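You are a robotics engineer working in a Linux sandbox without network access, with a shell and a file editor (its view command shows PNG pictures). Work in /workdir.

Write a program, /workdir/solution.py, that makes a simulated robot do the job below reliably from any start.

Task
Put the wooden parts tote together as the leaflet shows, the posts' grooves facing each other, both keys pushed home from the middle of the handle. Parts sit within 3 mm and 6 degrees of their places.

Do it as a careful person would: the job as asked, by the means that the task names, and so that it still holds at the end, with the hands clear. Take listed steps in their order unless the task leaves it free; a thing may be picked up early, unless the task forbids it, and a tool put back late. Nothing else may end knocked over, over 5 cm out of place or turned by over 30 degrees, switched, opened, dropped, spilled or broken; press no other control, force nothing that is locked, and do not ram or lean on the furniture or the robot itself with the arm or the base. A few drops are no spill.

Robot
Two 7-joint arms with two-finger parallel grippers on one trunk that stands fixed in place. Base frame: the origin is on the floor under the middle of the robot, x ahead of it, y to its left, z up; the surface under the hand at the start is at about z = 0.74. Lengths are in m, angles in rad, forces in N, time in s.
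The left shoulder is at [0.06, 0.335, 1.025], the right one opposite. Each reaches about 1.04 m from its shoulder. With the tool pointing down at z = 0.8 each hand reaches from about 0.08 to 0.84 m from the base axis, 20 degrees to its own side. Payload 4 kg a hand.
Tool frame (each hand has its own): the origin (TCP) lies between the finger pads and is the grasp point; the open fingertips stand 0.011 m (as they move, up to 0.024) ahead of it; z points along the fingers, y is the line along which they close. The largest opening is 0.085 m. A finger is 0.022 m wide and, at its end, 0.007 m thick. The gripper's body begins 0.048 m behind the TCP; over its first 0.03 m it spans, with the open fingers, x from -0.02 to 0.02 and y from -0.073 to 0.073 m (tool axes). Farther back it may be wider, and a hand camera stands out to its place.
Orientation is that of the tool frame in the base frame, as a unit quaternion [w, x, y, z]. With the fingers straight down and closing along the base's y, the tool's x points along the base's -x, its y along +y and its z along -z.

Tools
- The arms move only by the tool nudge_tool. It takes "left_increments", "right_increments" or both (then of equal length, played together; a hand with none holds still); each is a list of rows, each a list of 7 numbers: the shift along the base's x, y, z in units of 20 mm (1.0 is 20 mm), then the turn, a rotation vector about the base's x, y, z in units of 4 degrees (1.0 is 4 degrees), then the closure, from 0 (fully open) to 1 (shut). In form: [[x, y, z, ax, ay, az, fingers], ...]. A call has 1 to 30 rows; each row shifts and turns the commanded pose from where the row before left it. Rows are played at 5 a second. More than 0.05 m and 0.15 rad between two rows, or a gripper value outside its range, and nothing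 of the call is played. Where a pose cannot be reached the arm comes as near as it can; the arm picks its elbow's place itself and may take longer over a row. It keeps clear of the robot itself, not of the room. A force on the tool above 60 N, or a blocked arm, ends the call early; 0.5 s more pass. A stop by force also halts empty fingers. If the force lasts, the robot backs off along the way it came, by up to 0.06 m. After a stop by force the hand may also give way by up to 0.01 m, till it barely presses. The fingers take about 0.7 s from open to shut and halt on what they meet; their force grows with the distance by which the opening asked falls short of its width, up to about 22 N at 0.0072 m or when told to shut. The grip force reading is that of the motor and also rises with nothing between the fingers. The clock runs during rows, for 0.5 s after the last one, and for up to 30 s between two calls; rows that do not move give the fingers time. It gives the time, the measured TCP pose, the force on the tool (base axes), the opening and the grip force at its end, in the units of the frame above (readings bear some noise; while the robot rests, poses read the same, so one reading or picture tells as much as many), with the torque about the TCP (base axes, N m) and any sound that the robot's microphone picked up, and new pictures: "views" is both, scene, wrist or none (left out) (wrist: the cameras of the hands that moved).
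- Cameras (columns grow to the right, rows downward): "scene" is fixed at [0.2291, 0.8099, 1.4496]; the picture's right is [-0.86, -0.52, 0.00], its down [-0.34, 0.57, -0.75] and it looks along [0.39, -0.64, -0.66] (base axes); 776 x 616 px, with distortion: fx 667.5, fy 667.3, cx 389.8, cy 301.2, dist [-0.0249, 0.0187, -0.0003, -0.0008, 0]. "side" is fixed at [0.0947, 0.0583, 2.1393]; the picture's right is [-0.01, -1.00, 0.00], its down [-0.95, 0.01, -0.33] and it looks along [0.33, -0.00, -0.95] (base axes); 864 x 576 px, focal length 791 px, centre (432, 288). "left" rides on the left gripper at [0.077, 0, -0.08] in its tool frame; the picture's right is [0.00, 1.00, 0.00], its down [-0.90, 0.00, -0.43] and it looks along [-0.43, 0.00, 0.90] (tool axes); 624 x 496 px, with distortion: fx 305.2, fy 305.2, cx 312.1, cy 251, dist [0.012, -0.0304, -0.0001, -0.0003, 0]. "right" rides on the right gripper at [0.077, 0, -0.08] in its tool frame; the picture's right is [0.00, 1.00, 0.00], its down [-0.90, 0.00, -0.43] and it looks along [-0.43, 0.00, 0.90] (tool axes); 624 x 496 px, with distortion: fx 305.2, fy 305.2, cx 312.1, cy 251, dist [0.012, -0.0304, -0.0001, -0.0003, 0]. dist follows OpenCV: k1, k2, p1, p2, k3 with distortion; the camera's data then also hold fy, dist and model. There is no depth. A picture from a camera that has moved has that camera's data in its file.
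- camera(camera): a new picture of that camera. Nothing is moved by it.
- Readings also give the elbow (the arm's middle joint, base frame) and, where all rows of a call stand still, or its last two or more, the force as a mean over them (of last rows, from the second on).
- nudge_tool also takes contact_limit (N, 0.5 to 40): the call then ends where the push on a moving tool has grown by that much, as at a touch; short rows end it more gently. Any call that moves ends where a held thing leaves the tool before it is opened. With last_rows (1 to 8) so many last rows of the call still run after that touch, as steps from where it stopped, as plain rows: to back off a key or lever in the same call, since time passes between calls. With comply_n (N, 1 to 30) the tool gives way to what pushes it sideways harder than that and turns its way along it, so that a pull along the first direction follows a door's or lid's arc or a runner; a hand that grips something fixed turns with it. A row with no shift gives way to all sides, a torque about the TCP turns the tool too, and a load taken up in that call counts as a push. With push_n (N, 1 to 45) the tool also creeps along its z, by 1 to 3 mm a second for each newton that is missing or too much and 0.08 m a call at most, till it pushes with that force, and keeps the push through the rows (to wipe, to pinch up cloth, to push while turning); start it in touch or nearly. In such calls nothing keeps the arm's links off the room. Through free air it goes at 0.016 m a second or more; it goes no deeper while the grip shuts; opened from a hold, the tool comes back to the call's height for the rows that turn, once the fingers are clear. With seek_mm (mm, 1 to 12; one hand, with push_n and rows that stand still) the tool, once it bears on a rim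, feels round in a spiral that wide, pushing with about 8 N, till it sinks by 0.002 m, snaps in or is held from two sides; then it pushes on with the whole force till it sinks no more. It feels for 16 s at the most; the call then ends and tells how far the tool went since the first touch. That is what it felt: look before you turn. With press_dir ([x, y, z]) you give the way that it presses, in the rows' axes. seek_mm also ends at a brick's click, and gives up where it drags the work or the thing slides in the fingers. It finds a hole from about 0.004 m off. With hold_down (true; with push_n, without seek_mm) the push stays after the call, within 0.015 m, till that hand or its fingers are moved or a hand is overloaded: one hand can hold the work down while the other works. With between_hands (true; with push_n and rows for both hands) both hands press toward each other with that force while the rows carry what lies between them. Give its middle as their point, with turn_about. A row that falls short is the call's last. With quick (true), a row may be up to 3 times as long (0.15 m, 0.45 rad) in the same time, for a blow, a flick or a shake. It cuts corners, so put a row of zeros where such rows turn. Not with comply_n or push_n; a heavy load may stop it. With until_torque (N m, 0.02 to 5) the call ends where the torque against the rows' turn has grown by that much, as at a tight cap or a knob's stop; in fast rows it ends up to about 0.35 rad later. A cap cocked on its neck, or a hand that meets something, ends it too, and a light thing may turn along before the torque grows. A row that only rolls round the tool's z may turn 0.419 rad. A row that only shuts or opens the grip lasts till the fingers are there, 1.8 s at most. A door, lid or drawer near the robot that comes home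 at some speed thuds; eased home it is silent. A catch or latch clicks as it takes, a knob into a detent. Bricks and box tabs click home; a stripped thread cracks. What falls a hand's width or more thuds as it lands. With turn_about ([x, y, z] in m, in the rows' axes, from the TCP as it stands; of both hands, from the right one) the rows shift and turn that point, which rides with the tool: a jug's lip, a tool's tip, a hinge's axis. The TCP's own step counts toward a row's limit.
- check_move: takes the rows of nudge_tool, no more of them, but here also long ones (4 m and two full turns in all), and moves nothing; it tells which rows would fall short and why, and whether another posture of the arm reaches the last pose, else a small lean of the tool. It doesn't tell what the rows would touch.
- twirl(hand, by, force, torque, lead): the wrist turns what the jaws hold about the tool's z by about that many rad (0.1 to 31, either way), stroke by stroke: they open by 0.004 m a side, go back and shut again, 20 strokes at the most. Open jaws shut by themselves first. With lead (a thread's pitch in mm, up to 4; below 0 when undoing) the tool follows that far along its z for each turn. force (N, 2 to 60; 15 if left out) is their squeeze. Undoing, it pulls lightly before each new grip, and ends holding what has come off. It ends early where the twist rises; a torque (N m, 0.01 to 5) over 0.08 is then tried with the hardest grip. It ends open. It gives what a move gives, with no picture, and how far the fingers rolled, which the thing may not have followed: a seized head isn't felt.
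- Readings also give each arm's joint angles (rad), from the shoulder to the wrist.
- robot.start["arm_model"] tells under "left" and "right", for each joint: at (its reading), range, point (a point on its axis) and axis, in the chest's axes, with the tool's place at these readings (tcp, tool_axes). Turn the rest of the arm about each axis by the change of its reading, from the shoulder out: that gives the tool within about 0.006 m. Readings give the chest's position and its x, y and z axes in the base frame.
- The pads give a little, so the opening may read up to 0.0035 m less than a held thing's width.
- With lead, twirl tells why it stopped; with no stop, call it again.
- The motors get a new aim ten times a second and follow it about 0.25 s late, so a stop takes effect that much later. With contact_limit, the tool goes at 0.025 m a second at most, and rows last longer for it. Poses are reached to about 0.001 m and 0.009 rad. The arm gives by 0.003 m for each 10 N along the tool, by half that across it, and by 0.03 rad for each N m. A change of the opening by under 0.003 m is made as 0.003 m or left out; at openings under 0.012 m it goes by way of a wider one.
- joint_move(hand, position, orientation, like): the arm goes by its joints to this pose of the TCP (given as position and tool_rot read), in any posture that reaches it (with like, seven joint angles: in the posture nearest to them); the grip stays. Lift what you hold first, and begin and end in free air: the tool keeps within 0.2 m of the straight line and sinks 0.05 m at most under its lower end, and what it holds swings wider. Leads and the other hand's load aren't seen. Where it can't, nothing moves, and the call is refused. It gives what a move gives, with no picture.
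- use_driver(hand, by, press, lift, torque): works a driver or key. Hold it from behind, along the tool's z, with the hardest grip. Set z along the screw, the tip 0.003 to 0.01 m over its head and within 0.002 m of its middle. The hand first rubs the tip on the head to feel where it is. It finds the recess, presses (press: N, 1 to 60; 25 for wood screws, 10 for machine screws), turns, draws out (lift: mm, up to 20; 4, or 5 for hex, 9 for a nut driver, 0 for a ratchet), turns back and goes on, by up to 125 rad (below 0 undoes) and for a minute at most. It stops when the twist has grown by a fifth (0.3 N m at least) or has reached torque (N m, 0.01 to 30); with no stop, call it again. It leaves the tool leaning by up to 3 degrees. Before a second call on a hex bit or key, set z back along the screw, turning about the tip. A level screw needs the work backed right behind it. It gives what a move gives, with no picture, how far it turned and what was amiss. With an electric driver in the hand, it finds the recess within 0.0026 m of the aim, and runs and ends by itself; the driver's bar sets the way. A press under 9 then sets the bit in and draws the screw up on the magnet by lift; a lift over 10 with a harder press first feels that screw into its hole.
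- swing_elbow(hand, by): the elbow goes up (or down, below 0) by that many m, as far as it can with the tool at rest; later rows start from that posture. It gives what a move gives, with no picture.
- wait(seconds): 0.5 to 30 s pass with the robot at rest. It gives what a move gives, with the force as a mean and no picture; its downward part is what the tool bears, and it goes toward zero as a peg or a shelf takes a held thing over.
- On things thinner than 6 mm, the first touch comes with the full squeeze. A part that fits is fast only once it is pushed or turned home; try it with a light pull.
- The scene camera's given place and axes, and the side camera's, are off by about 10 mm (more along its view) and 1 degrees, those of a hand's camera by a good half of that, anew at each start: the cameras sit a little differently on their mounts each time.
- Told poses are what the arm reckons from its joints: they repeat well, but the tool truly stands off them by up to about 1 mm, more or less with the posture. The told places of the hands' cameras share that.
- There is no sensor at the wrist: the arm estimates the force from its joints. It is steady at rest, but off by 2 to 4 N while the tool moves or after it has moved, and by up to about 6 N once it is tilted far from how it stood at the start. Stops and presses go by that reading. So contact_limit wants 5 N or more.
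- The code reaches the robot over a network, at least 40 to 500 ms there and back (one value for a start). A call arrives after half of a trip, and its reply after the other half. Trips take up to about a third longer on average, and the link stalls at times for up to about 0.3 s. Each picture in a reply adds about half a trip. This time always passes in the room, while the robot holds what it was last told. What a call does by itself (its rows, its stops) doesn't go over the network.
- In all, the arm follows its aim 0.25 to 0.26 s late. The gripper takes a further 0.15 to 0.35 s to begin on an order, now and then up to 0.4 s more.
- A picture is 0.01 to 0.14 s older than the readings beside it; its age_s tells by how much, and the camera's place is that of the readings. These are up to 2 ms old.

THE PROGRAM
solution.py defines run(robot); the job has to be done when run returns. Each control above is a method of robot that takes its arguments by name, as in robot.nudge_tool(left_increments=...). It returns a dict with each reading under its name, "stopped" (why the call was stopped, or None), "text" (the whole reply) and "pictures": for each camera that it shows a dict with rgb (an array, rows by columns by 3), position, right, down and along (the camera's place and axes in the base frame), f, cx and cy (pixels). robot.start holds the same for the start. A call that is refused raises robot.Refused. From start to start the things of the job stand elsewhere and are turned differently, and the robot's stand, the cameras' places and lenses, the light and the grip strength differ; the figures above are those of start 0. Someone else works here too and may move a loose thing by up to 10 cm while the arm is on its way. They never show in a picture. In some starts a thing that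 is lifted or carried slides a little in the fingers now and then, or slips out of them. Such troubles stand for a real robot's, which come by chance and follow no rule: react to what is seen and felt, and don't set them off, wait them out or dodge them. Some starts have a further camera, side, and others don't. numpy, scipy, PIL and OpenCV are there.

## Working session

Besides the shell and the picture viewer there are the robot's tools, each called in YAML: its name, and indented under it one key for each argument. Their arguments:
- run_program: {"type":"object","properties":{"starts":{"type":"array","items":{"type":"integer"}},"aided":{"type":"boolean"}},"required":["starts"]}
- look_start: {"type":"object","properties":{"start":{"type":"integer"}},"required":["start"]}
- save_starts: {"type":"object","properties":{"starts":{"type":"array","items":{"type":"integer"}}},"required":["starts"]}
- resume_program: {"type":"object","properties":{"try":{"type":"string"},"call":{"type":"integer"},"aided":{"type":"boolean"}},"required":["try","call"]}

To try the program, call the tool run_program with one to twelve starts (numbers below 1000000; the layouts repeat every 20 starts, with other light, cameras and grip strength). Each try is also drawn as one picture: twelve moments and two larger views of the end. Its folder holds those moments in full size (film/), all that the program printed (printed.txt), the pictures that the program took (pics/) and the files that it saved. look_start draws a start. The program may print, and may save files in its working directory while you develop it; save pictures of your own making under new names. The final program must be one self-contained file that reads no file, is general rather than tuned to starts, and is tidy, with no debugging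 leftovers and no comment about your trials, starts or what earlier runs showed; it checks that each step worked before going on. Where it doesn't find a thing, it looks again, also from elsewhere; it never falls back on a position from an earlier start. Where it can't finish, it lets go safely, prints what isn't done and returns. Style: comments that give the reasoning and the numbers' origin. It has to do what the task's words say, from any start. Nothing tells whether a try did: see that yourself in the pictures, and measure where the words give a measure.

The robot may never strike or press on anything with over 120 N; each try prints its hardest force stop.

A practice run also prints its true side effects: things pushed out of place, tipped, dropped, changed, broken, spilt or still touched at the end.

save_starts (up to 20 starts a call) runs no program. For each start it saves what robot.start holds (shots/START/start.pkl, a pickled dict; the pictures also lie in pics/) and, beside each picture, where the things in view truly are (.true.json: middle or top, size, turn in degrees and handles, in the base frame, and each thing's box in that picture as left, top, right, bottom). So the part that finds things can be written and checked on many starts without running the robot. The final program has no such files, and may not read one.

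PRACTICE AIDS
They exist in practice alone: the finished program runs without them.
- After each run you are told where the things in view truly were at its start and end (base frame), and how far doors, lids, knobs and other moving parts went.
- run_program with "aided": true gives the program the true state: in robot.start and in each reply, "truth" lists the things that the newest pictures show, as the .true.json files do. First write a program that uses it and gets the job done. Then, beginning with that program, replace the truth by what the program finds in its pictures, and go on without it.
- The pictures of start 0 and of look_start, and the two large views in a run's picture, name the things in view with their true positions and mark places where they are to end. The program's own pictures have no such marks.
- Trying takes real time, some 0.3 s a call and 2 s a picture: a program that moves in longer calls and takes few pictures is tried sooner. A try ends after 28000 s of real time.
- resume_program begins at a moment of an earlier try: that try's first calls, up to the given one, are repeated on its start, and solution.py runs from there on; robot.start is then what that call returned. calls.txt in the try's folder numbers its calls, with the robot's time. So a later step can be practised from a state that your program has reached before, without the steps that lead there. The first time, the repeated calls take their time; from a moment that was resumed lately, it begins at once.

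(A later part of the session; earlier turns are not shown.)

run_program:
  starts: [40,41,42,44,45,48,49,50,52,53,57,58]
  aided: true

```text
start 40: the program ran to its end; ended at 125 s after 79 calls; force stops 0; side effects: none; picture: runs/015_start40/film.png
truly, at the start (base frame, m): grooved post middle [0.485, -0.07, 0.807], turned -90.0 degrees; grooved post middle [0.485, -0.13, 0.807], turned 0.0 degrees; grooved post middle [0.485, -0.19, 0.807], turned -90.0 degrees; grooved post middle [0.485, -0.25, 0.807], turned -180.0 degrees; long divider middle [0.715, 0.405, 0.787], turned -90.0 degrees; tall end panel middle [0.715, -0.085, 0.839], turned -90.0 degrees; side panel middle [0.66, 0.405, 0.793], turned -90.0 degrees; top rail middle [0.535, 0.405, 0.766], turned -90.0 degrees; handle key middle [0.587, -0.231, 0.762], turned 36.0 degrees; tall end panel middle [0.715, -0.225, 0.839], turned -90.0 degrees; side panel middle [0.605, 0.405, 0.793], turned -90.0 degrees; top rail middle [0.475, 0.405, 0.766], turned -90.0 degrees; handle key middle [0.493, -0.319, 0.748], turned 36.0 degrees; short divider middle [0.65, -0.085, 0.784], turned -90.0 degrees; short divider middle [0.65, -0.225, 0.784], turned -90.0 degrees; short divider middle [0.585, -0.085, 0.784], turned -90.0 degrees
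truly, at the end (base frame, m): grooved post middle [0.485, -0.07, 0.807], turned -90.0 degrees; grooved post middle [0.485, -0.13, 0.807], turned 0.0 degrees; grooved post middle [0.485, -0.19, 0.807], turned -90.0 degrees; grooved post middle [0.485, -0.25, 0.807], turned -180.0 degrees; long divider middle [0.715, 0.405, 0.787], turned -90.0 degrees; tall end panel middle [0.715, -0.085, 0.839], turned -90.0 degrees; side panel middle [0.66, 0.405, 0.793], turned -90.0 degrees; top rail middle [0.535, 0.405, 0.766], turned -90.0 degrees; handle key middle [0.587, -0.231, 0.762], turned 36.0 degrees; tall end panel middle [0.715, -0.225, 0.839], turned -90.0 degrees; side panel middle [0.605, 0.405, 0.793], turned -90.0 degrees; top rail middle [0.475, 0.405, 0.766], turned -90.0 degrees; handle key middle [0.493, -0.319, 0.748], turned 36.0 degrees; short divider middle [0.65, -0.085, 0.784], turned -90.0 degrees; short divider middle [0.65, -0.225, 0.784], turned -90.0 degrees; short divider middle [0.585, -0.085, 0.784], turned -90.0 degrees
Stopped: the cameras could not be calibrated on the kit.
Not set in: post, post, post, post, long divider, end panel, end panel, side panel, side panel, short divider, short divider, short divider, top rail, top rail, handle, key, key

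start 41: the program ran to its end; ended at 2165 s after 1407 calls; force stops 0; side effects: none; picture: runs/015_start41/film.png
truly, at the start (base frame, m): grooved post middle [0.485, -0.17, 0.807], turned -90.0 degrees; grooved post middle [0.485, -0.23, 0.807], turned 0.0 degrees; grooved post middle [0.485, -0.29, 0.807], turned -90.0 degrees; grooved post middle [0.485, -0.35, 0.807], turned -180.0 degrees; long divider middle [0.715, 0.305, 0.787], turned -90.0 degrees; tall end panel middle [0.715, -0.185, 0.839], turned -90.0 degrees; side panel middle [0.66, 0.305, 0.793], turned -90.0 degrees; top rail middle [0.535, 0.305, 0.766], turned -90.0 degrees; handle key middle [0.54, -0.251, 0.762], turned -70.0 degrees; tall end panel middle [0.715, -0.325, 0.839], turned -90.0 degrees; side panel middle [0.605, 0.305, 0.793], turned -90.0 degrees; top rail middle [0.475, 0.305, 0.766], turned -90.0 degrees; handle key middle [0.586, -0.355, 0.762], turned 0.0 degrees; short divider middle [0.65, -0.185, 0.784], turned -90.0 degrees; short divider middle [0.65, -0.325, 0.784], turned -90.0 degrees; short divider middle [0.585, -0.185, 0.784], turned -90.0 degrees
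truly, at the end (base frame, m): grooved post middle [0.555, 0.125, 0.811], turned -90.0 degrees; grooved post middle [0.555, -0.085, 0.811], turned 0.0 degrees; grooved post middle [0.675, 0.125, 0.811], turned -180.0 degrees; grooved post middle [0.675, -0.085, 0.811], turned 90.0 degrees; long divider middle [0.615, 0.02, 0.799], turned -90.0 degrees; tall end panel middle [0.616, 0.125, 0.857], turned -180.0 degrees; side panel middle [0.555, 0.02, 0.811], turned -90.0 degrees; top rail middle [0.555, 0.02, 0.856], turned -90.0 degrees; handle key middle [0.615, -0.088, 0.931], turned -90.0 degrees; tall end panel middle [0.615, -0.086, 0.857], turned -180.0 degrees; side panel middle [0.676, 0.02, 0.811], turned 90.0 degrees; top rail middle [0.676, 0.02, 0.856], turned 90.0 degrees; handle key middle [0.616, 0.127, 0.931], turned 90.0 degrees; short divider middle [0.616, 0.02, 0.802], turned 1.0 degrees; short divider middle [0.616, -0.031, 0.802], turned 0.0 degrees; short divider middle [0.615, 0.071, 0.802], turned -179.0 degrees
Setback: the post slipped out (on purpose).
Setback: no hand can take the post where it lies.
Setback: the long divider slipped out of the fingers.
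Setback: the side panel slipped out (on purpose).
Setback: the side panel slipped out (on purpose).
Setback: the top rail slipped out (on purpose).
Setback: the handle slipped out (on purpose).
Setback: the handle is not where it was.
The tote is complete.

start 42: the program ran to its end; ended at 3654 s after 2417 calls; force stops 0; side effects: tote post1 on the floor; tote end1 on the floor; picture: runs/015_start42/film.png
truly, at the start (base frame, m): grooved post middle [0.435, -0.22, 0.807], turned -90.0 degrees; grooved post middle [0.435, -0.28, 0.807], turned 0.0 degrees; grooved post middle [0.435, -0.34, 0.807], turned -90.0 degrees; grooved post middle [0.435, -0.4, 0.807], turned 180.0 degrees; long divider middle [0.665, 0.255, 0.787], turned -90.0 degrees; tall end panel middle [0.665, -0.235, 0.839], turned -90.0 degrees; side panel middle [0.61, 0.255, 0.793], turned -90.0 degrees; top rail middle [0.485, 0.255, 0.766], turned -90.0 degrees; handle key middle [0.517, -0.332, 0.762], turned 137.0 degrees; tall end panel middle [0.665, -0.375, 0.839], turned -90.0 degrees; side panel middle [0.555, 0.255, 0.793], turned -90.0 degrees; top rail middle [0.425, 0.255, 0.766], turned -90.0 degrees; handle key middle [0.484, -0.469, 0.748], turned 42.0 degrees; short divider middle [0.6, -0.235, 0.784], turned -90.0 degrees; short divider middle [0.6, -0.375, 0.784], turned -90.0 degrees; short divider middle [0.535, -0.235, 0.784], turned -90.0 degrees
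truly, at the end (base frame, m): grooved post middle [0.496, -0.207, 0.765], turned -144.0 degrees; grooved post middle [0.655, -0.043, 0.011], turned -21.0 degrees; grooved post middle [0.626, 0.067, 0.825], turned 178.0 degrees; grooved post middle [0.635, -0.197, 0.765], turned -19.0 degrees; long divider middle [0.531, -0.035, 0.783], turned 88.0 degrees; tall end panel middle [0.549, -0.144, 0.793], turned -16.0 degrees; side panel middle [0.542, 0.225, 0.772], turned -129.0 degrees; top rail middle [0.486, 0.255, 0.766], turned -91.0 degrees; handle key middle [0.514, -0.337, 0.762], turned 113.0 degrees; tall end panel middle [-0.289, 0.209, 0.003], turned 50.0 degrees; side panel middle [0.699, -0.062, 0.756], turned 94.0 degrees; top rail middle [0.425, 0.255, 0.766], turned -90.0 degrees; handle key middle [0.484, -0.469, 0.748], turned 42.0 degrees; short divider middle [0.603, -0.257, 0.784], turned -90.0 degrees; short divider middle [0.6, -0.375, 0.784], turned -90.0 degrees; short divider middle [0.534, -0.285, 0.784], turned -90.0 degrees
Setback: the end panel slipped out (on purpose).
Setback: the side panel slipped out (on purpose).
Setback: the left hand fell short.
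Setback: the post was not seen to stay in its place.
Setback: the post is not where it was.
Setback: the post would not go in.
Setback: the post was not seen to stay in its place.
Stopped: the post could not be set in.
Not set in: post, post, post, post, long divider, end panel, end panel, side panel, side panel, short divider, short divider, short divider, top rail, top rail, handle, key, key

start 44: the program ran to its end; ended at 1995 s after 1175 calls; force stops 0; side effects: none; picture: runs/015_start44/film.png
truly, at the start (base frame, m): grooved post middle [0.335, -0.22, 0.807], turned -90.0 degrees; grooved post middle [0.335, -0.28, 0.807], turned 0.0 degrees; grooved post middle [0.335, -0.34, 0.807], turned -90.0 degrees; grooved post middle [0.335, -0.4, 0.807], turned -180.0 degrees; long divider middle [0.565, 0.255, 0.787], turned -90.0 degrees; tall end panel middle [0.565, -0.235, 0.839], turned -90.0 degrees; side panel middle [0.51, 0.255, 0.793], turned -90.0 degrees; top rail middle [0.385, 0.255, 0.766], turned -90.0 degrees; handle key middle [0.436, -0.345, 0.762], turned 0.0 degrees; tall end panel middle [0.565, -0.375, 0.839], turned -90.0 degrees; side panel middle [0.455, 0.255, 0.793], turned -90.0 degrees; top rail middle [0.325, 0.255, 0.766], turned -90.0 degrees; handle key middle [0.429, -0.408, 0.762], turned 29.0 degrees; short divider middle [0.5, -0.235, 0.784], turned -90.0 degrees; short divider middle [0.5, -0.375, 0.784], turned -90.0 degrees; short divider middle [0.435, -0.235, 0.784], turned -90.0 degrees
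truly, at the end (base frame, m): grooved post middle [0.525, 0.076, 0.811], turned -180.0 degrees; grooved post middle [0.406, -0.135, 0.811], turned 0.0 degrees; grooved post middle [0.405, 0.075, 0.811], turned -90.0 degrees; grooved post middle [0.525, -0.135, 0.811], turned 90.0 degrees; long divider middle [0.466, -0.03, 0.799], turned 90.0 degrees; tall end panel middle [0.466, -0.135, 0.857], turned -180.0 degrees; side panel middle [0.525, -0.03, 0.811], turned -90.0 degrees; top rail middle [0.525, -0.03, 0.856], turned 90.0 degrees; handle key middle [0.466, -0.138, 0.93], turned -90.0 degrees; tall end panel middle [0.465, 0.075, 0.857], turned -180.0 degrees; side panel middle [0.405, -0.03, 0.811], turned -90.0 degrees; top rail middle [0.406, -0.03, 0.856], turned -90.0 degrees; handle key middle [0.465, 0.078, 0.931], turned 90.0 degrees; short divider middle [0.465, -0.03, 0.802], turned 0.0 degrees; short divider middle [0.465, -0.081, 0.802], turned -180.0 degrees; short divider middle [0.465, 0.021, 0.802], turned 0.0 degrees
Setback: the side panel slipped out (on purpose).
Setback: the side panel is not where it was.
Setback: the short divider would not go in.
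Setback: the top rail slipped out of the fingers.
The tote is complete.

start 45: the program ran to its end; ended at 1563 s after 1054 calls; force stops 0; side effects: none; picture: runs/015_start45/film.png
truly, at the start (base frame, m): grooved post middle [0.435, -0.17, 0.807], turned -90.0 degrees; grooved post middle [0.435, -0.23, 0.807], turned 0.0 degrees; grooved post middle [0.435, -0.29, 0.807], turned -90.0 degrees; grooved post middle [0.435, -0.35, 0.807], turned -180.0 degrees; long divider middle [0.665, 0.305, 0.787], turned -90.0 degrees; tall end panel middle [0.665, -0.185, 0.839], turned -90.0 degrees; side panel middle [0.61, 0.305, 0.793], turned -90.0 degrees; top rail middle [0.485, 0.305, 0.766], turned -90.0 degrees; handle key middle [0.536, -0.295, 0.762], turned 0.0 degrees; tall end panel middle [0.665, -0.325, 0.839], turned -90.0 degrees; side panel middle [0.555, 0.305, 0.793], turned -90.0 degrees; top rail middle [0.425, 0.305, 0.766], turned -90.0 degrees; handle key middle [0.434, -0.412, 0.748], turned -94.0 degrees; short divider middle [0.6, -0.185, 0.784], turned -90.0 degrees; short divider middle [0.6, -0.325, 0.784], turned -90.0 degrees; short divider middle [0.535, -0.185, 0.784], turned -90.0 degrees
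truly, at the end (base frame, m): grooved post middle [0.505, -0.085, 0.811], turned 0.0 degrees; grooved post middle [0.505, 0.125, 0.811], turned -90.0 degrees; grooved post middle [0.625, 0.126, 0.811], turned -180.0 degrees; grooved post middle [0.625, -0.084, 0.811], turned 90.0 degrees; long divider middle [0.558, 0.02, 0.799], turned 90.0 degrees; tall end panel middle [0.665, -0.185, 0.839], turned -90.0 degrees; side panel middle [0.61, 0.305, 0.793], turned -90.0 degrees; top rail middle [0.485, 0.305, 0.766], turned -90.0 degrees; handle key middle [0.536, -0.295, 0.762], turned 0.0 degrees; tall end panel middle [0.709, 0.072, 0.789], turned 14.0 degrees; side panel middle [0.555, 0.305, 0.793], turned -90.0 degrees; top rail middle [0.425, 0.305, 0.766], turned -90.0 degrees; handle key middle [0.434, -0.412, 0.748], turned -94.0 degrees; short divider middle [0.6, -0.185, 0.784], turned -90.0 degrees; short divider middle [0.6, -0.325, 0.784], turned -90.0 degrees; short divider middle [0.535, -0.185, 0.784], turned -90.0 degrees
Setback: the end panel slipped out (on purpose).
Stopped: no long divider was found on the table.
Not set in: long divider, end panel, end panel, side panel, side panel, short divider, short divider, short divider, top rail, top rail, handle, key, key

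start 48: the program ran to its end; ended at 2019 s after 1238 calls; force stops 0; side effects: none; picture: runs/015_start48/film.png
truly, at the start (base frame, m): grooved post middle [0.535, -0.17, 0.807], turned -90.0 degrees; grooved post middle [0.535, -0.23, 0.807], turned 0.0 degrees; grooved post middle [0.535, -0.29, 0.807], turned -90.0 degrees; grooved post middle [0.535, -0.35, 0.807], turned -180.0 degrees; long divider middle [0.765, 0.305, 0.787], turned -90.0 degrees; tall end panel middle [0.765, -0.185, 0.839], turned -90.0 degrees; side panel middle [0.71, 0.305, 0.793], turned -90.0 degrees; top rail middle [0.585, 0.305, 0.766], turned -90.0 degrees; handle key middle [0.636, -0.295, 0.762], turned 0.0 degrees; tall end panel middle [0.765, -0.325, 0.839], turned -90.0 degrees; side panel middle [0.655, 0.305, 0.793], turned -90.0 degrees; top rail middle [0.525, 0.305, 0.766], turned -90.0 degrees; handle key middle [0.494, -0.4, 0.757], turned 139.0 degrees; short divider middle [0.7, -0.185, 0.784], turned -90.0 degrees; short divider middle [0.7, -0.325, 0.784], turned -90.0 degrees; short divider middle [0.635, -0.185, 0.784], turned -90.0 degrees
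truly, at the end (base frame, m): grooved post middle [0.605, -0.085, 0.811], turned 0.0 degrees; grooved post middle [0.605, 0.125, 0.811], turned -90.0 degrees; grooved post middle [0.725, 0.126, 0.811], turned -180.0 degrees; grooved post middle [0.725, -0.085, 0.811], turned 90.0 degrees; long divider middle [0.672, 0.02, 0.799], turned -90.0 degrees; tall end panel middle [0.765, -0.185, 0.839], turned -90.0 degrees; side panel middle [0.71, 0.305, 0.793], turned -90.0 degrees; top rail middle [0.585, 0.305, 0.766], turned -90.0 degrees; handle key middle [0.636, -0.295, 0.762], turned 0.0 degrees; tall end panel middle [0.765, -0.325, 0.839], turned -90.0 degrees; side panel middle [0.655, 0.305, 0.793], turned -90.0 degrees; top rail middle [0.525, 0.305, 0.766], turned -90.0 degrees; handle key middle [0.494, -0.401, 0.756], turned 140.0 degrees; short divider middle [0.702, -0.185, 0.784], turned -90.0 degrees; short divider middle [0.7, -0.325, 0.784], turned -90.0 degrees; short divider middle [0.635, -0.185, 0.784], turned -90.0 degrees
Setback: the post slipped out (on purpose).
Setback: the long divider was not seen to stay in its place.
Stopped: no long divider was found on the table.
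Not set in: long divider, end panel, end panel, side panel, side panel, short divider, short divider, short divider, top rail, top rail, handle, key, key

start 49: the program ran to its end; ended at 120 s after 69 calls; force stops 0; side effects: none; picture: runs/015_start49/film.png
truly, at the start (base frame, m): grooved post middle [0.385, -0.17, 0.807], turned -90.0 degrees; grooved post middle [0.385, -0.23, 0.807], turned 0.0 degrees; grooved post middle [0.385, -0.29, 0.807], turned -90.0 degrees; grooved post middle [0.385, -0.35, 0.807], turned 180.0 degrees; long divider middle [0.615, 0.305, 0.787], turned -90.0 degrees; tall end panel middle [0.615, -0.185, 0.839], turned -90.0 degrees; side panel middle [0.56, 0.305, 0.793], turned -90.0 degrees; top rail middle [0.435, 0.305, 0.766], turned -90.0 degrees; handle key middle [0.486, -0.295, 0.762], turned 0.0 degrees; tall end panel middle [0.615, -0.325, 0.839], turned -90.0 degrees; side panel middle [0.505, 0.305, 0.793], turned -90.0 degrees; top rail middle [0.375, 0.305, 0.766], turned -90.0 degrees; handle key middle [0.486, -0.355, 0.762], turned 0.0 degrees; short divider middle [0.55, -0.185, 0.784], turned -90.0 degrees; short divider middle [0.55, -0.325, 0.784], turned -90.0 degrees; short divider middle [0.485, -0.185, 0.784], turned -90.0 degrees
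truly, at the end (base frame, m): grooved post middle [0.385, -0.17, 0.807], turned -90.0 degrees; grooved post middle [0.385, -0.23, 0.807], turned 0.0 degrees; grooved post middle [0.385, -0.29, 0.807], turned -90.0 degrees; grooved post middle [0.385, -0.35, 0.807], turned 180.0 degrees; long divider middle [0.615, 0.305, 0.787], turned -90.0 degrees; tall end panel middle [0.615, -0.185, 0.839], turned -90.0 degrees; side panel middle [0.56, 0.305, 0.793], turned -90.0 degrees; top rail middle [0.435, 0.305, 0.766], turned -90.0 degrees; handle key middle [0.486, -0.295, 0.762], turned 0.0 degrees; tall end panel middle [0.615, -0.325, 0.839], turned -90.0 degrees; side panel middle [0.505, 0.305, 0.793], turned -90.0 degrees; top rail middle [0.375, 0.305, 0.766], turned -90.0 degrees; handle key middle [0.486, -0.355, 0.762], turned 0.0 degrees; short divider middle [0.55, -0.185, 0.784], turned -90.0 degrees; short divider middle [0.55, -0.325, 0.784], turned -90.0 degrees; short divider middle [0.485, -0.185, 0.784], turned -90.0 degrees
Stopped: the cameras could not be calibrated on the kit.
Not set in: post, post, post, post, long divider, end panel, end panel, side panel, side panel, short divider, short divider, short divider, top rail, top rail, handle, key, key

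start 50: the program ran to its end; ended at 166 s after 93 calls; force stops 0; side effects: none; picture: runs/015_start50/film.png
truly, at the start (base frame, m): grooved post middle [0.485, -0.22, 0.807], turned -90.0 degrees; grooved post middle [0.485, -0.28, 0.807], turned 0.0 degrees; grooved post middle [0.485, -0.34, 0.807], turned -90.0 degrees; grooved post middle [0.485, -0.4, 0.807], turned -180.0 degrees; long divider middle [0.715, 0.255, 0.787], turned -90.0 degrees; tall end panel middle [0.715, -0.235, 0.839], turned -90.0 degrees; side panel middle [0.66, 0.255, 0.793], turned -90.0 degrees; top rail middle [0.535, 0.255, 0.766], turned -90.0 degrees; handle key middle [0.586, -0.345, 0.762], turned 0.0 degrees; tall end panel middle [0.715, -0.375, 0.839], turned -90.0 degrees; side panel middle [0.605, 0.255, 0.793], turned -90.0 degrees; top rail middle [0.475, 0.255, 0.766], turned -90.0 degrees; handle key middle [0.452, -0.462, 0.748], turned 121.0 degrees; short divider middle [0.65, -0.235, 0.784], turned -90.0 degrees; short divider middle [0.65, -0.375, 0.784], turned -90.0 degrees; short divider middle [0.585, -0.235, 0.784], turned -90.0 degrees
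truly, at the end (base frame, m): grooved post middle [0.485, -0.22, 0.807], turned -90.0 degrees; grooved post middle [0.485, -0.28, 0.807], turned 0.0 degrees; grooved post middle [0.485, -0.34, 0.807], turned -90.0 degrees; grooved post middle [0.485, -0.4, 0.807], turned -180.0 degrees; long divider middle [0.715, 0.255, 0.787], turned -90.0 degrees; tall end panel middle [0.715, -0.235, 0.839], turned -90.0 degrees; side panel middle [0.66, 0.255, 0.793], turned -90.0 degrees; top rail middle [0.535, 0.255, 0.766], turned -90.0 degrees; handle key middle [0.586, -0.345, 0.762], turned 0.0 degrees; tall end panel middle [0.715, -0.375, 0.839], turned -90.0 degrees; side panel middle [0.605, 0.255, 0.793], turned -90.0 degrees; top rail middle [0.475, 0.255, 0.766], turned -90.0 degrees; handle key middle [0.452, -0.462, 0.748], turned 121.0 degrees; short divider middle [0.65, -0.235, 0.784], turned -90.0 degrees; short divider middle [0.65, -0.375, 0.784], turned -90.0 degrees; short divider middle [0.585, -0.235, 0.784], turned -90.0 degrees
Stopped: the right hand fell short.
Not set in: post, post, post, post, long divider, end panel, end panel, side panel, side panel, short divider, short divider, short divider, top rail, top rail, handle, key, key

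start 52: the program ran to its end; ended at 3715 s after 2491 calls; force stops 0; side effects: none; picture: runs/015_start52/film.png
truly, at the start (base frame, m): grooved post middle [0.435, -0.12, 0.807], turned -90.0 degrees; grooved post middle [0.435, -0.18, 0.807], turned 0.0 degrees; grooved post middle [0.435, -0.24, 0.807], turned -90.0 degrees; grooved post middle [0.435, -0.3, 0.807], turned -180.0 degrees; long divider middle [0.665, 0.355, 0.787], turned -90.0 degrees; tall end panel middle [0.665, -0.135, 0.839], turned -90.0 degrees; side panel middle [0.61, 0.355, 0.793], turned -90.0 degrees; top rail middle [0.485, 0.355, 0.766], turned -90.0 degrees; handle key middle [0.536, -0.245, 0.762], turned 0.0 degrees; tall end panel middle [0.665, -0.275, 0.839], turned -90.0 degrees; side panel middle [0.555, 0.355, 0.793], turned -90.0 degrees; top rail middle [0.425, 0.355, 0.766], turned -90.0 degrees; handle key middle [0.536, -0.305, 0.762], turned 0.0 degrees; short divider middle [0.6, -0.135, 0.784], turned -90.0 degrees; short divider middle [0.6, -0.275, 0.784], turned -90.0 degrees; short divider middle [0.535, -0.135, 0.784], turned -90.0 degrees
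truly, at the end (base frame, m): grooved post middle [0.477, -0.14, 0.765], turned -16.0 degrees; grooved post middle [0.458, 0.165, 0.785], turned -90.0 degrees; grooved post middle [0.626, 0.168, 0.825], turned 176.0 degrees; grooved post middle [0.683, -0.064, 0.773], turned 73.0 degrees; long divider middle [0.565, 0.064, 0.803], turned -90.0 degrees; tall end panel middle [0.577, -0.148, 0.774], turned -171.0 degrees; side panel middle [0.461, 0.06, 0.784], turned -91.0 degrees; top rail middle [0.729, 0.023, 0.758], turned 90.0 degrees; handle key middle [0.536, -0.245, 0.762], turned 0.0 degrees; tall end panel middle [0.498, 0.261, 0.774], turned 180.0 degrees; side panel middle [0.628, 0.056, 0.816], turned -88.0 degrees; top rail middle [0.454, 0.251, 0.765], turned -91.0 degrees; handle key middle [0.536, -0.305, 0.762], turned 0.0 degrees; short divider middle [0.565, 0.064, 0.806], turned 0.0 degrees; short divider middle [0.565, 0.013, 0.808], turned 0.0 degrees; short divider middle [0.565, 0.115, 0.804], turned 180.0 degrees
Setback: the side panel slipped out (on purpose).
Setback: the side panel slipped out (on purpose).
Setback: the top rail slipped out of the fingers.
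Setback: the top rail slipped out (on purpose).
Setback: the post was not seen to stay in its place.
Setback: the post would not go in.
Setback: the post would not go in.
Setback: the post would not go in.
Setback: the post would not go in.
Setback: the post would not go in.
Setback: the post would not go in.
Setback: the post would not go in.
Setback: the post would not go in.
Setback: the post is not where it was.
Stopped: the post could not be set in.
Not set in: post, post, post, post, long divider, end panel, end panel, side panel, side panel, short divider, short divider, short divider, top rail, top rail, handle, key, key

start 53: the program ran to its end; ended at 3730 s after 1989 calls; force stops 0; side effects: none; picture: runs/015_start53/film.png
truly, at the start (base frame, m): grooved post middle [0.335, -0.17, 0.807], turned -90.0 degrees; grooved post middle [0.335, -0.23, 0.807], turned 0.0 degrees; grooved post middle [0.335, -0.29, 0.807], turned -90.0 degrees; grooved post middle [0.335, -0.35, 0.807], turned -180.0 degrees; long divider middle [0.565, 0.305, 0.787], turned -90.0 degrees; tall end panel middle [0.565, -0.185, 0.839], turned -90.0 degrees; side panel middle [0.51, 0.305, 0.793], turned -90.0 degrees; top rail middle [0.385, 0.305, 0.766], turned -90.0 degrees; handle key middle [0.415, -0.284, 0.762], turned 161.0 degrees; tall end panel middle [0.565, -0.325, 0.839], turned -90.0 degrees; side panel middle [0.455, 0.305, 0.793], turned -90.0 degrees; top rail middle [0.325, 0.305, 0.766], turned -90.0 degrees; handle key middle [0.377, -0.416, 0.748], turned -41.0 degrees; short divider middle [0.5, -0.185, 0.784], turned -90.0 degrees; short divider middle [0.5, -0.325, 0.784], turned -90.0 degrees; short divider middle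 [0.435, -0.185, 0.784], turned -90.0 degrees
truly, at the end (base frame, m): grooved post middle [0.343, 0.147, 0.785], turned -100.0 degrees; grooved post middle [0.547, 0.207, 0.775], turned 161.0 degrees; grooved post middle [0.36, -0.117, 0.779], turned 180.0 degrees; grooved post middle [0.527, -0.135, 0.775], turned -90.0 degrees; long divider middle [0.465, 0.021, 0.799], turned 90.0 degrees; tall end panel middle [0.423, -0.175, 0.773], turned 145.0 degrees; side panel middle [0.359, 0.027, 0.78], turned 90.0 degrees; top rail middle [0.592, 0.056, 0.759], turned -101.0 degrees; handle key middle [0.415, -0.284, 0.762], turned 161.0 degrees; tall end panel middle [0.453, 0.232, 0.771], turned -174.0 degrees; side panel middle [0.605, 0.017, 0.762], turned 83.0 degrees; top rail middle [0.325, 0.305, 0.766], turned -90.0 degrees; handle key middle [0.377, -0.416, 0.748], turned -41.0 degrees; short divider middle [0.465, -0.029, 0.802], turned -2.0 degrees; short divider middle [0.465, 0.073, 0.802], turned 0.0 degrees; short divider middle [0.465, 0.022, 0.802], turned 0.0 degrees
Setback: the post slipped out (on purpose).
Setback: the short divider slipped out (on purpose).
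Setback: the top rail slipped out (on purpose).
Setback: the left hand fell short.
Setback: the fingers missed the post.
Setback: the post's grooves face another way.
Setback: the fingers missed the post.
Setback: the fingers missed the post.
Stopped: the post could not be set in.
Not set in: post, post, post, post, end panel, end panel, side panel, side panel, top rail, top rail, handle, key, key

start 57: the program ran to its end; ended at 3480 s after 2107 calls; force stops 0; side effects: none; picture: runs/015_start57/film.png
truly, at the start (base frame, m): grooved post middle [0.335, -0.17, 0.807], turned -90.0 degrees; grooved post middle [0.335, -0.23, 0.807], turned 0.0 degrees; grooved post middle [0.335, -0.29, 0.807], turned -90.0 degrees; grooved post middle [0.335, -0.35, 0.807], turned 180.0 degrees; long divider middle [0.565, 0.305, 0.787], turned -90.0 degrees; tall end panel middle [0.565, -0.185, 0.839], turned -90.0 degrees; side panel middle [0.51, 0.305, 0.793], turned -90.0 degrees; top rail middle [0.385, 0.305, 0.766], turned -90.0 degrees; handle key middle [0.436, -0.295, 0.762], turned 0.0 degrees; tall end panel middle [0.565, -0.325, 0.839], turned -90.0 degrees; side panel middle [0.455, 0.305, 0.793], turned -90.0 degrees; top rail middle [0.325, 0.305, 0.766], turned -90.0 degrees; handle key middle [0.355, -0.41, 0.748], turned 171.0 degrees; short divider middle [0.5, -0.185, 0.784], turned -90.0 degrees; short divider middle [0.5, -0.325, 0.784], turned -90.0 degrees; short divider middle [0.435, -0.185, 0.784], turned -90.0 degrees
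truly, at the end (base frame, m): grooved post middle [0.525, -0.087, 0.812], turned 90.0 degrees; grooved post middle [0.525, 0.125, 0.811], turned 180.0 degrees; grooved post middle [0.405, 0.125, 0.811], turned -89.0 degrees; grooved post middle [0.405, -0.085, 0.811], turned 0.0 degrees; long divider middle [0.459, 0.02, 0.799], turned 90.0 degrees; tall end panel middle [0.54, -0.038, 0.826], turned -168.0 degrees; side panel middle [0.51, 0.305, 0.793], turned -90.0 degrees; top rail middle [0.385, 0.305, 0.766], turned -90.0 degrees; handle key middle [0.436, -0.295, 0.762], turned 0.0 degrees; tall end panel middle [0.466, 0.126, 0.857], turned -180.0 degrees; side panel middle [0.455, 0.305, 0.793], turned -90.0 degrees; top rail middle [0.325, 0.305, 0.766], turned -90.0 degrees; handle key middle [0.355, -0.41, 0.748], turned 171.0 degrees; short divider middle [0.5, -0.185, 0.784], turned -90.0 degrees; short divider middle [0.5, -0.325, 0.784], turned -90.0 degrees; short divider middle [0.437, -0.185, 0.784], turned -90.0 degrees
Setback: the post slipped out (on purpose).
Setback: the post is not where it was.
Setback: the post slipped out (on purpose).
Setback: the fingers missed the post.
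Setback: the fingers missed the post.
Setback: the end panel was not seen to stay in its place.
Stopped: no post was found on the table.
Not set in: post, long divider, end panel, side panel, side panel, short divider, short divider, short divider, top rail, top rail, handle, key, key

start 58: the program ran to its end; ended at 4659 s after 3150 calls; force stops 2, the hardest at 78 N; side effects: tote post0 is still touched; picture: runs/015_start58/film.png
truly, at the start (base frame, m): grooved post middle [0.385, -0.12, 0.807], turned -90.0 degrees; grooved post middle [0.385, -0.18, 0.807], turned 0.0 degrees; grooved post middle [0.385, -0.24, 0.807], turned -90.0 degrees; grooved post middle [0.385, -0.3, 0.807], turned -180.0 degrees; long divider middle [0.615, 0.355, 0.787], turned -90.0 degrees; tall end panel middle [0.615, -0.135, 0.839], turned -90.0 degrees; side panel middle [0.56, 0.355, 0.793], turned -90.0 degrees; top rail middle [0.435, 0.355, 0.766], turned -90.0 degrees; handle key middle [0.464, -0.234, 0.762], turned 178.0 degrees; tall end panel middle [0.615, -0.275, 0.839], turned -90.0 degrees; side panel middle [0.505, 0.355, 0.793], turned -90.0 degrees; top rail middle [0.375, 0.355, 0.766], turned -90.0 degrees; handle key middle [0.486, -0.305, 0.762], turned 0.0 degrees; short divider middle [0.55, -0.135, 0.784], turned -90.0 degrees; short divider middle [0.55, -0.275, 0.784], turned -90.0 degrees; short divider middle [0.485, -0.135, 0.784], turned -90.0 degrees
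truly, at the end (base frame, m): grooved post middle [0.459, 0.132, 1.025], turned 145.0 degrees; grooved post middle [0.503, 0.148, 0.765], turned 60.0 degrees; grooved post middle [0.659, 0.201, 0.752], turned -90.0 degrees; grooved post middle [0.525, -0.151, 0.765], turned 87.0 degrees; long divider middle [0.63, -0.008, 0.81], turned 6.0 degrees; tall end panel middle [0.565, 0.193, 0.764], turned 2.0 degrees; side panel middle [0.408, 0.17, 0.766], turned -87.0 degrees; top rail middle [0.639, 0.123, 0.788], turned -75.0 degrees; handle key middle [0.464, -0.234, 0.762], turned 178.0 degrees; tall end panel middle [0.382, -0.058, 0.776], turned -68.0 degrees; side panel middle [0.663, 0.057, 0.756], turned -99.0 degrees; top rail middle [0.403, 0.093, 0.758], turned 91.0 degrees; handle key middle [0.486, -0.305, 0.762], turned 0.0 degrees; short divider middle [0.63, -0.008, 0.813], turned -79.0 degrees; short divider middle [0.58, -0.013, 0.82], turned -83.0 degrees; short divider middle [0.68, -0.003, 0.806], turned 94.0 degrees
Setback: the end panel slipped out (on purpose).
Setback: the side panel slipped out (on purpose).
Setback: the short divider would not go in.
Setback: the short divider would not go in.
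Setback: the top rail slipped out (on purpose).
Setback: the left hand fell short.
Setback: the left hand fell short.
Setback: the left hand fell short.
Setback: stopped in row 5 (right hand): the force on the tool passed its limit at 60 N (the readings are from after the stop); the commanded pose is now the measured one.
Setback: the post would not go in.
Setback: the post has slid too far in the fingers.
Setback: the post was not seen to stay in its place.
Setback: the fingers missed the post.
Setback: the post has slid too far in the fingers.
Setback: the post would not go in.
Setback: the post would not go in.
Stopped: the post could not be set in.
Stopped: the left hand fell short.
Not set in: post, post, post, post, long divider, end panel, end panel, side panel, side panel, short divider, short divider, short divider, top rail, top rail, handle, key, key
```

```bash
cd /workdir/runs; for s in 40 49; do echo "== $s"; grep " view " 015_start$s/log.txt | cut -c1-100; done; echo == 50; tail -n 40 015_start50/log.txt | grep -v TEXT | grep "play\|raised\|leaflet\|view" | tail -n 24 | cut -c1-120 | head -14
```

```text
== 40
  72  108.5 view 649 749 [-4.306  4.652 -8.849 -0.006  0.008  0.006]
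  72  108.5 view 743 833 [ 4.215 -5.625 -9.032 -0.007  0.009  0.006]
  72  108.5 view 836 967 [13.034  1.422 -7.372 -0.01   0.005  0.006]
  72  108.5 view 845 927 [  5.994  11.845 -10.66   -0.005   0.006   0.009]
  72  108.5 view 162 586 [ 1.092 11.182 -0.3    0.036 -0.003 -0.012]
  72  108.5 view 342 951 [  0.97   13.753 -20.612  -0.012   0.009  -0.023]
  72  108.5 view 336 711 [ 6.575 -0.158 -2.629  0.004  0.018 -0.016]
  72  108.5 view 771 836 [-6.517 -7.822 13.316  0.001 -0.006 -0.003]
== 49
  62  102.8 view 552 708 [ -5.284 -11.99    5.382  -0.003   0.008  -0.003]
  62  102.8 view 823 962 [  4.757 -12.558   6.741  -0.002   0.009  -0.   ]
  62  102.8 view 896 1064 [ 6.901 -1.86   4.01  -0.005  0.009 -0.001]
  62  102.8 view 800 890 [-4.413 -0.654  5.379 -0.002  0.008 -0.   ]
  62  102.8 view 130 625 [ 4.445  9.473  0.765  0.022  0.008 -0.007]
  62  102.8 view 130 713 [  3.529  21.934 -18.931   0.023  -0.006   0.008]
  62  102.8 view 208 678 [ 0.655 -9.341 -5.872 -0.009  0.009 -0.001]
  62  102.8 view 726 819 [-11.722   5.456  18.555   0.002  -0.002  -0.003]
== 50
  77  132.1    play right 2  err [ 0.  -0.6  0. ] 0.32 F [0.7 0.  0.3] gap 85.3 swivel 32 roll -103 
  78  133.8    raised elbow right 39 swivel 32 27
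  79  133.8 view 696 818 [ 6.675 -8.952 -0.941 -0.012 -0.005  0.007]
  79  133.8 view 887 1027 [-2.095  0.43   3.827 -0.012 -0.001  0.006]
  79  133.8 view 302 754 [13.737 15.508 -9.424  0.014 -0.011  0.01 ]
  79  133.8 view 707 788 [17.398  1.43   3.166 -0.011 -0.005  0.005]
  79  133.8 view 531 571 [-5.15   6.14   5.184  0.001 -0.    -0.01 ]
  79  133.8 view 759 812 [ 6.676  9.221  8.488 -0.003 -0.001 -0.014]
  79  133.8 view 671 752 [11.594 -2.376  4.465 -0.006  0.001 -0.01 ]
  79  133.8 view 841 894 [-0.115 -6.723  6.349 -0.003  0.003 -0.012]
  80  142.8    raised elbow right 29 swivel 27 27
  81  145.3    play right 7  err [-17.  -14.7 -17.8] 1.33 F [-0.7 -0.2 -0.7] gap 85.3 swivel 71 roll -105 
  82  146.7    raised elbow right 134 swivel 71 65
  83  147.8    play right 2  err [-16.7 -14.2 -17.3] 1.22 F [ 0.3  0.2 -1.2] gap 85.3 swivel 68 roll -106 
```

```bash
cd /workdir/runs && for s in 42 52 53 58; do echo "== $s"; grep "TROUBLE\|DROP \|FOUND\|HANDOVER\|LAY\|audit\|SOUND\|EARLY" 015_start$s/log.txt | cut -c1-125 | awk '/audit post/{n++} n<3' | tail -n 13; done
```

```text
== 42
 421  577.1    audit short divider 10 66
 671  954.3 FOUND end panel [ -59.9 -161.9   44.2] up [ 0.87  0.09 -0.49] heading 81
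 671  954.3    audit short divider 27 112
 744 1065.1 FOUND short divider [ -27.  -205.3   29.9] up [ 0.13 -0.    0.99] heading -90
 744 1065.1    audit end panel 110 302
 751 1093.0 HANDOVER right [  0.  -5. 167.] [ 0.    0.41 -0.91]
 853 1246.9 DROP side panel [ 25. 231. 248.]
 854 1248.3 SOUND ['heard: thud']
 855 1249.3 TROUBLE the side panel slipped out (on purpose)
 908 1324.9 FOUND side panel [-22.7 255.6  17.7] up [-1.   -0.02 -0.04] heading 53
 908 1324.9    audit post 37 107
 908 1324.9    audit post 24 100
 908 1324.9    audit end panel 10 85
== 52
 502  714.5 FOUND side panel [  6.5 285.   17.2] up [-1.   -0.    0.01] heading 90
 517  749.1 HANDOVER left [  0. -30.  77.] [ 0.    0.41 -0.91]
 707 1032.8 TROUBLE the top rail slipped out of the fingers
 740 1078.2 FOUND top rail [-79.1 285.   12.4] up [0.02 0.   1.  ] heading -90
 800 1181.3 DROP top rail [-118.  207.  146.]
 801 1182.3 SOUND ['heard: thud']
 802 1183.3 TROUBLE the top rail slipped out (on purpose)
 864 1270.0 FOUND top rail [-111.2  180.7   11. ] up [ 0.01 -0.06  1.  ] heading -91
 864 1270.0    audit post 22 162
 864 1270.0    audit end panel 12 127
 864 1270.0    audit side panel 5 231
 864 1270.0    audit top rail 9 76
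 864 1270.0    audit post 35 143
== 53
 594 1074.8 FOUND short divider [  45.7 -334.6   35.9] up [ 0.42 -0.    0.91] heading -90
 734 1362.7 DROP top rail [ 14.  95. 225.]
 736 1365.4 TROUBLE the top rail slipped out (on purpose)
 774 1430.2 FOUND top rail [120.9  34.9   3.7] up [-0.01 -0.    1.  ] heading -98
 774 1430.2    audit post 24 168
 774 1430.2    audit post 23 145
 774 1430.2    audit long divider 37 168
 774 1430.2    audit end panel 27 153
 774 1430.2    audit side panel 22 160
 774 1430.2    audit side panel 137 504
 774 1430.2    audit short divider 12 73
 774 1430.2    audit short divider 16 93
 774 1430.2    audit handle 28 74
== 58
 342  463.7 FOUND end panel [ 146.8 -316.     8.2] up [ 0.97  0.13 -0.22] heading -120
 350  484.9 HANDOVER right [  0.   0. 164.] [ 0.  0. -1.]
 446  627.7 DROP side panel [ 46. 283. 105.]
 448  629.6 TROUBLE the side panel slipped out (on purpose)
 485  676.6 FOUND side panel [ 45.  284.6  39.2] up [-0. -0.  1.] heading 90
 485  676.6    audit post 44 82
 485  676.6    audit end panel 93 171
 575  829.2 TROUBLE the short divider would not go in
 691 1015.3 TROUBLE the short divider would not go in
 771 1130.4 DROP top rail [-75.  63. 185.]
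 773 1132.3 TROUBLE the top rail slipped out (on purpose)
 827 1205.9 FOUND top rail [-113.    22.8    4.7] up [-0.11  0.    0.99] heading -89
 827 1205.9    audit post 44 112
```

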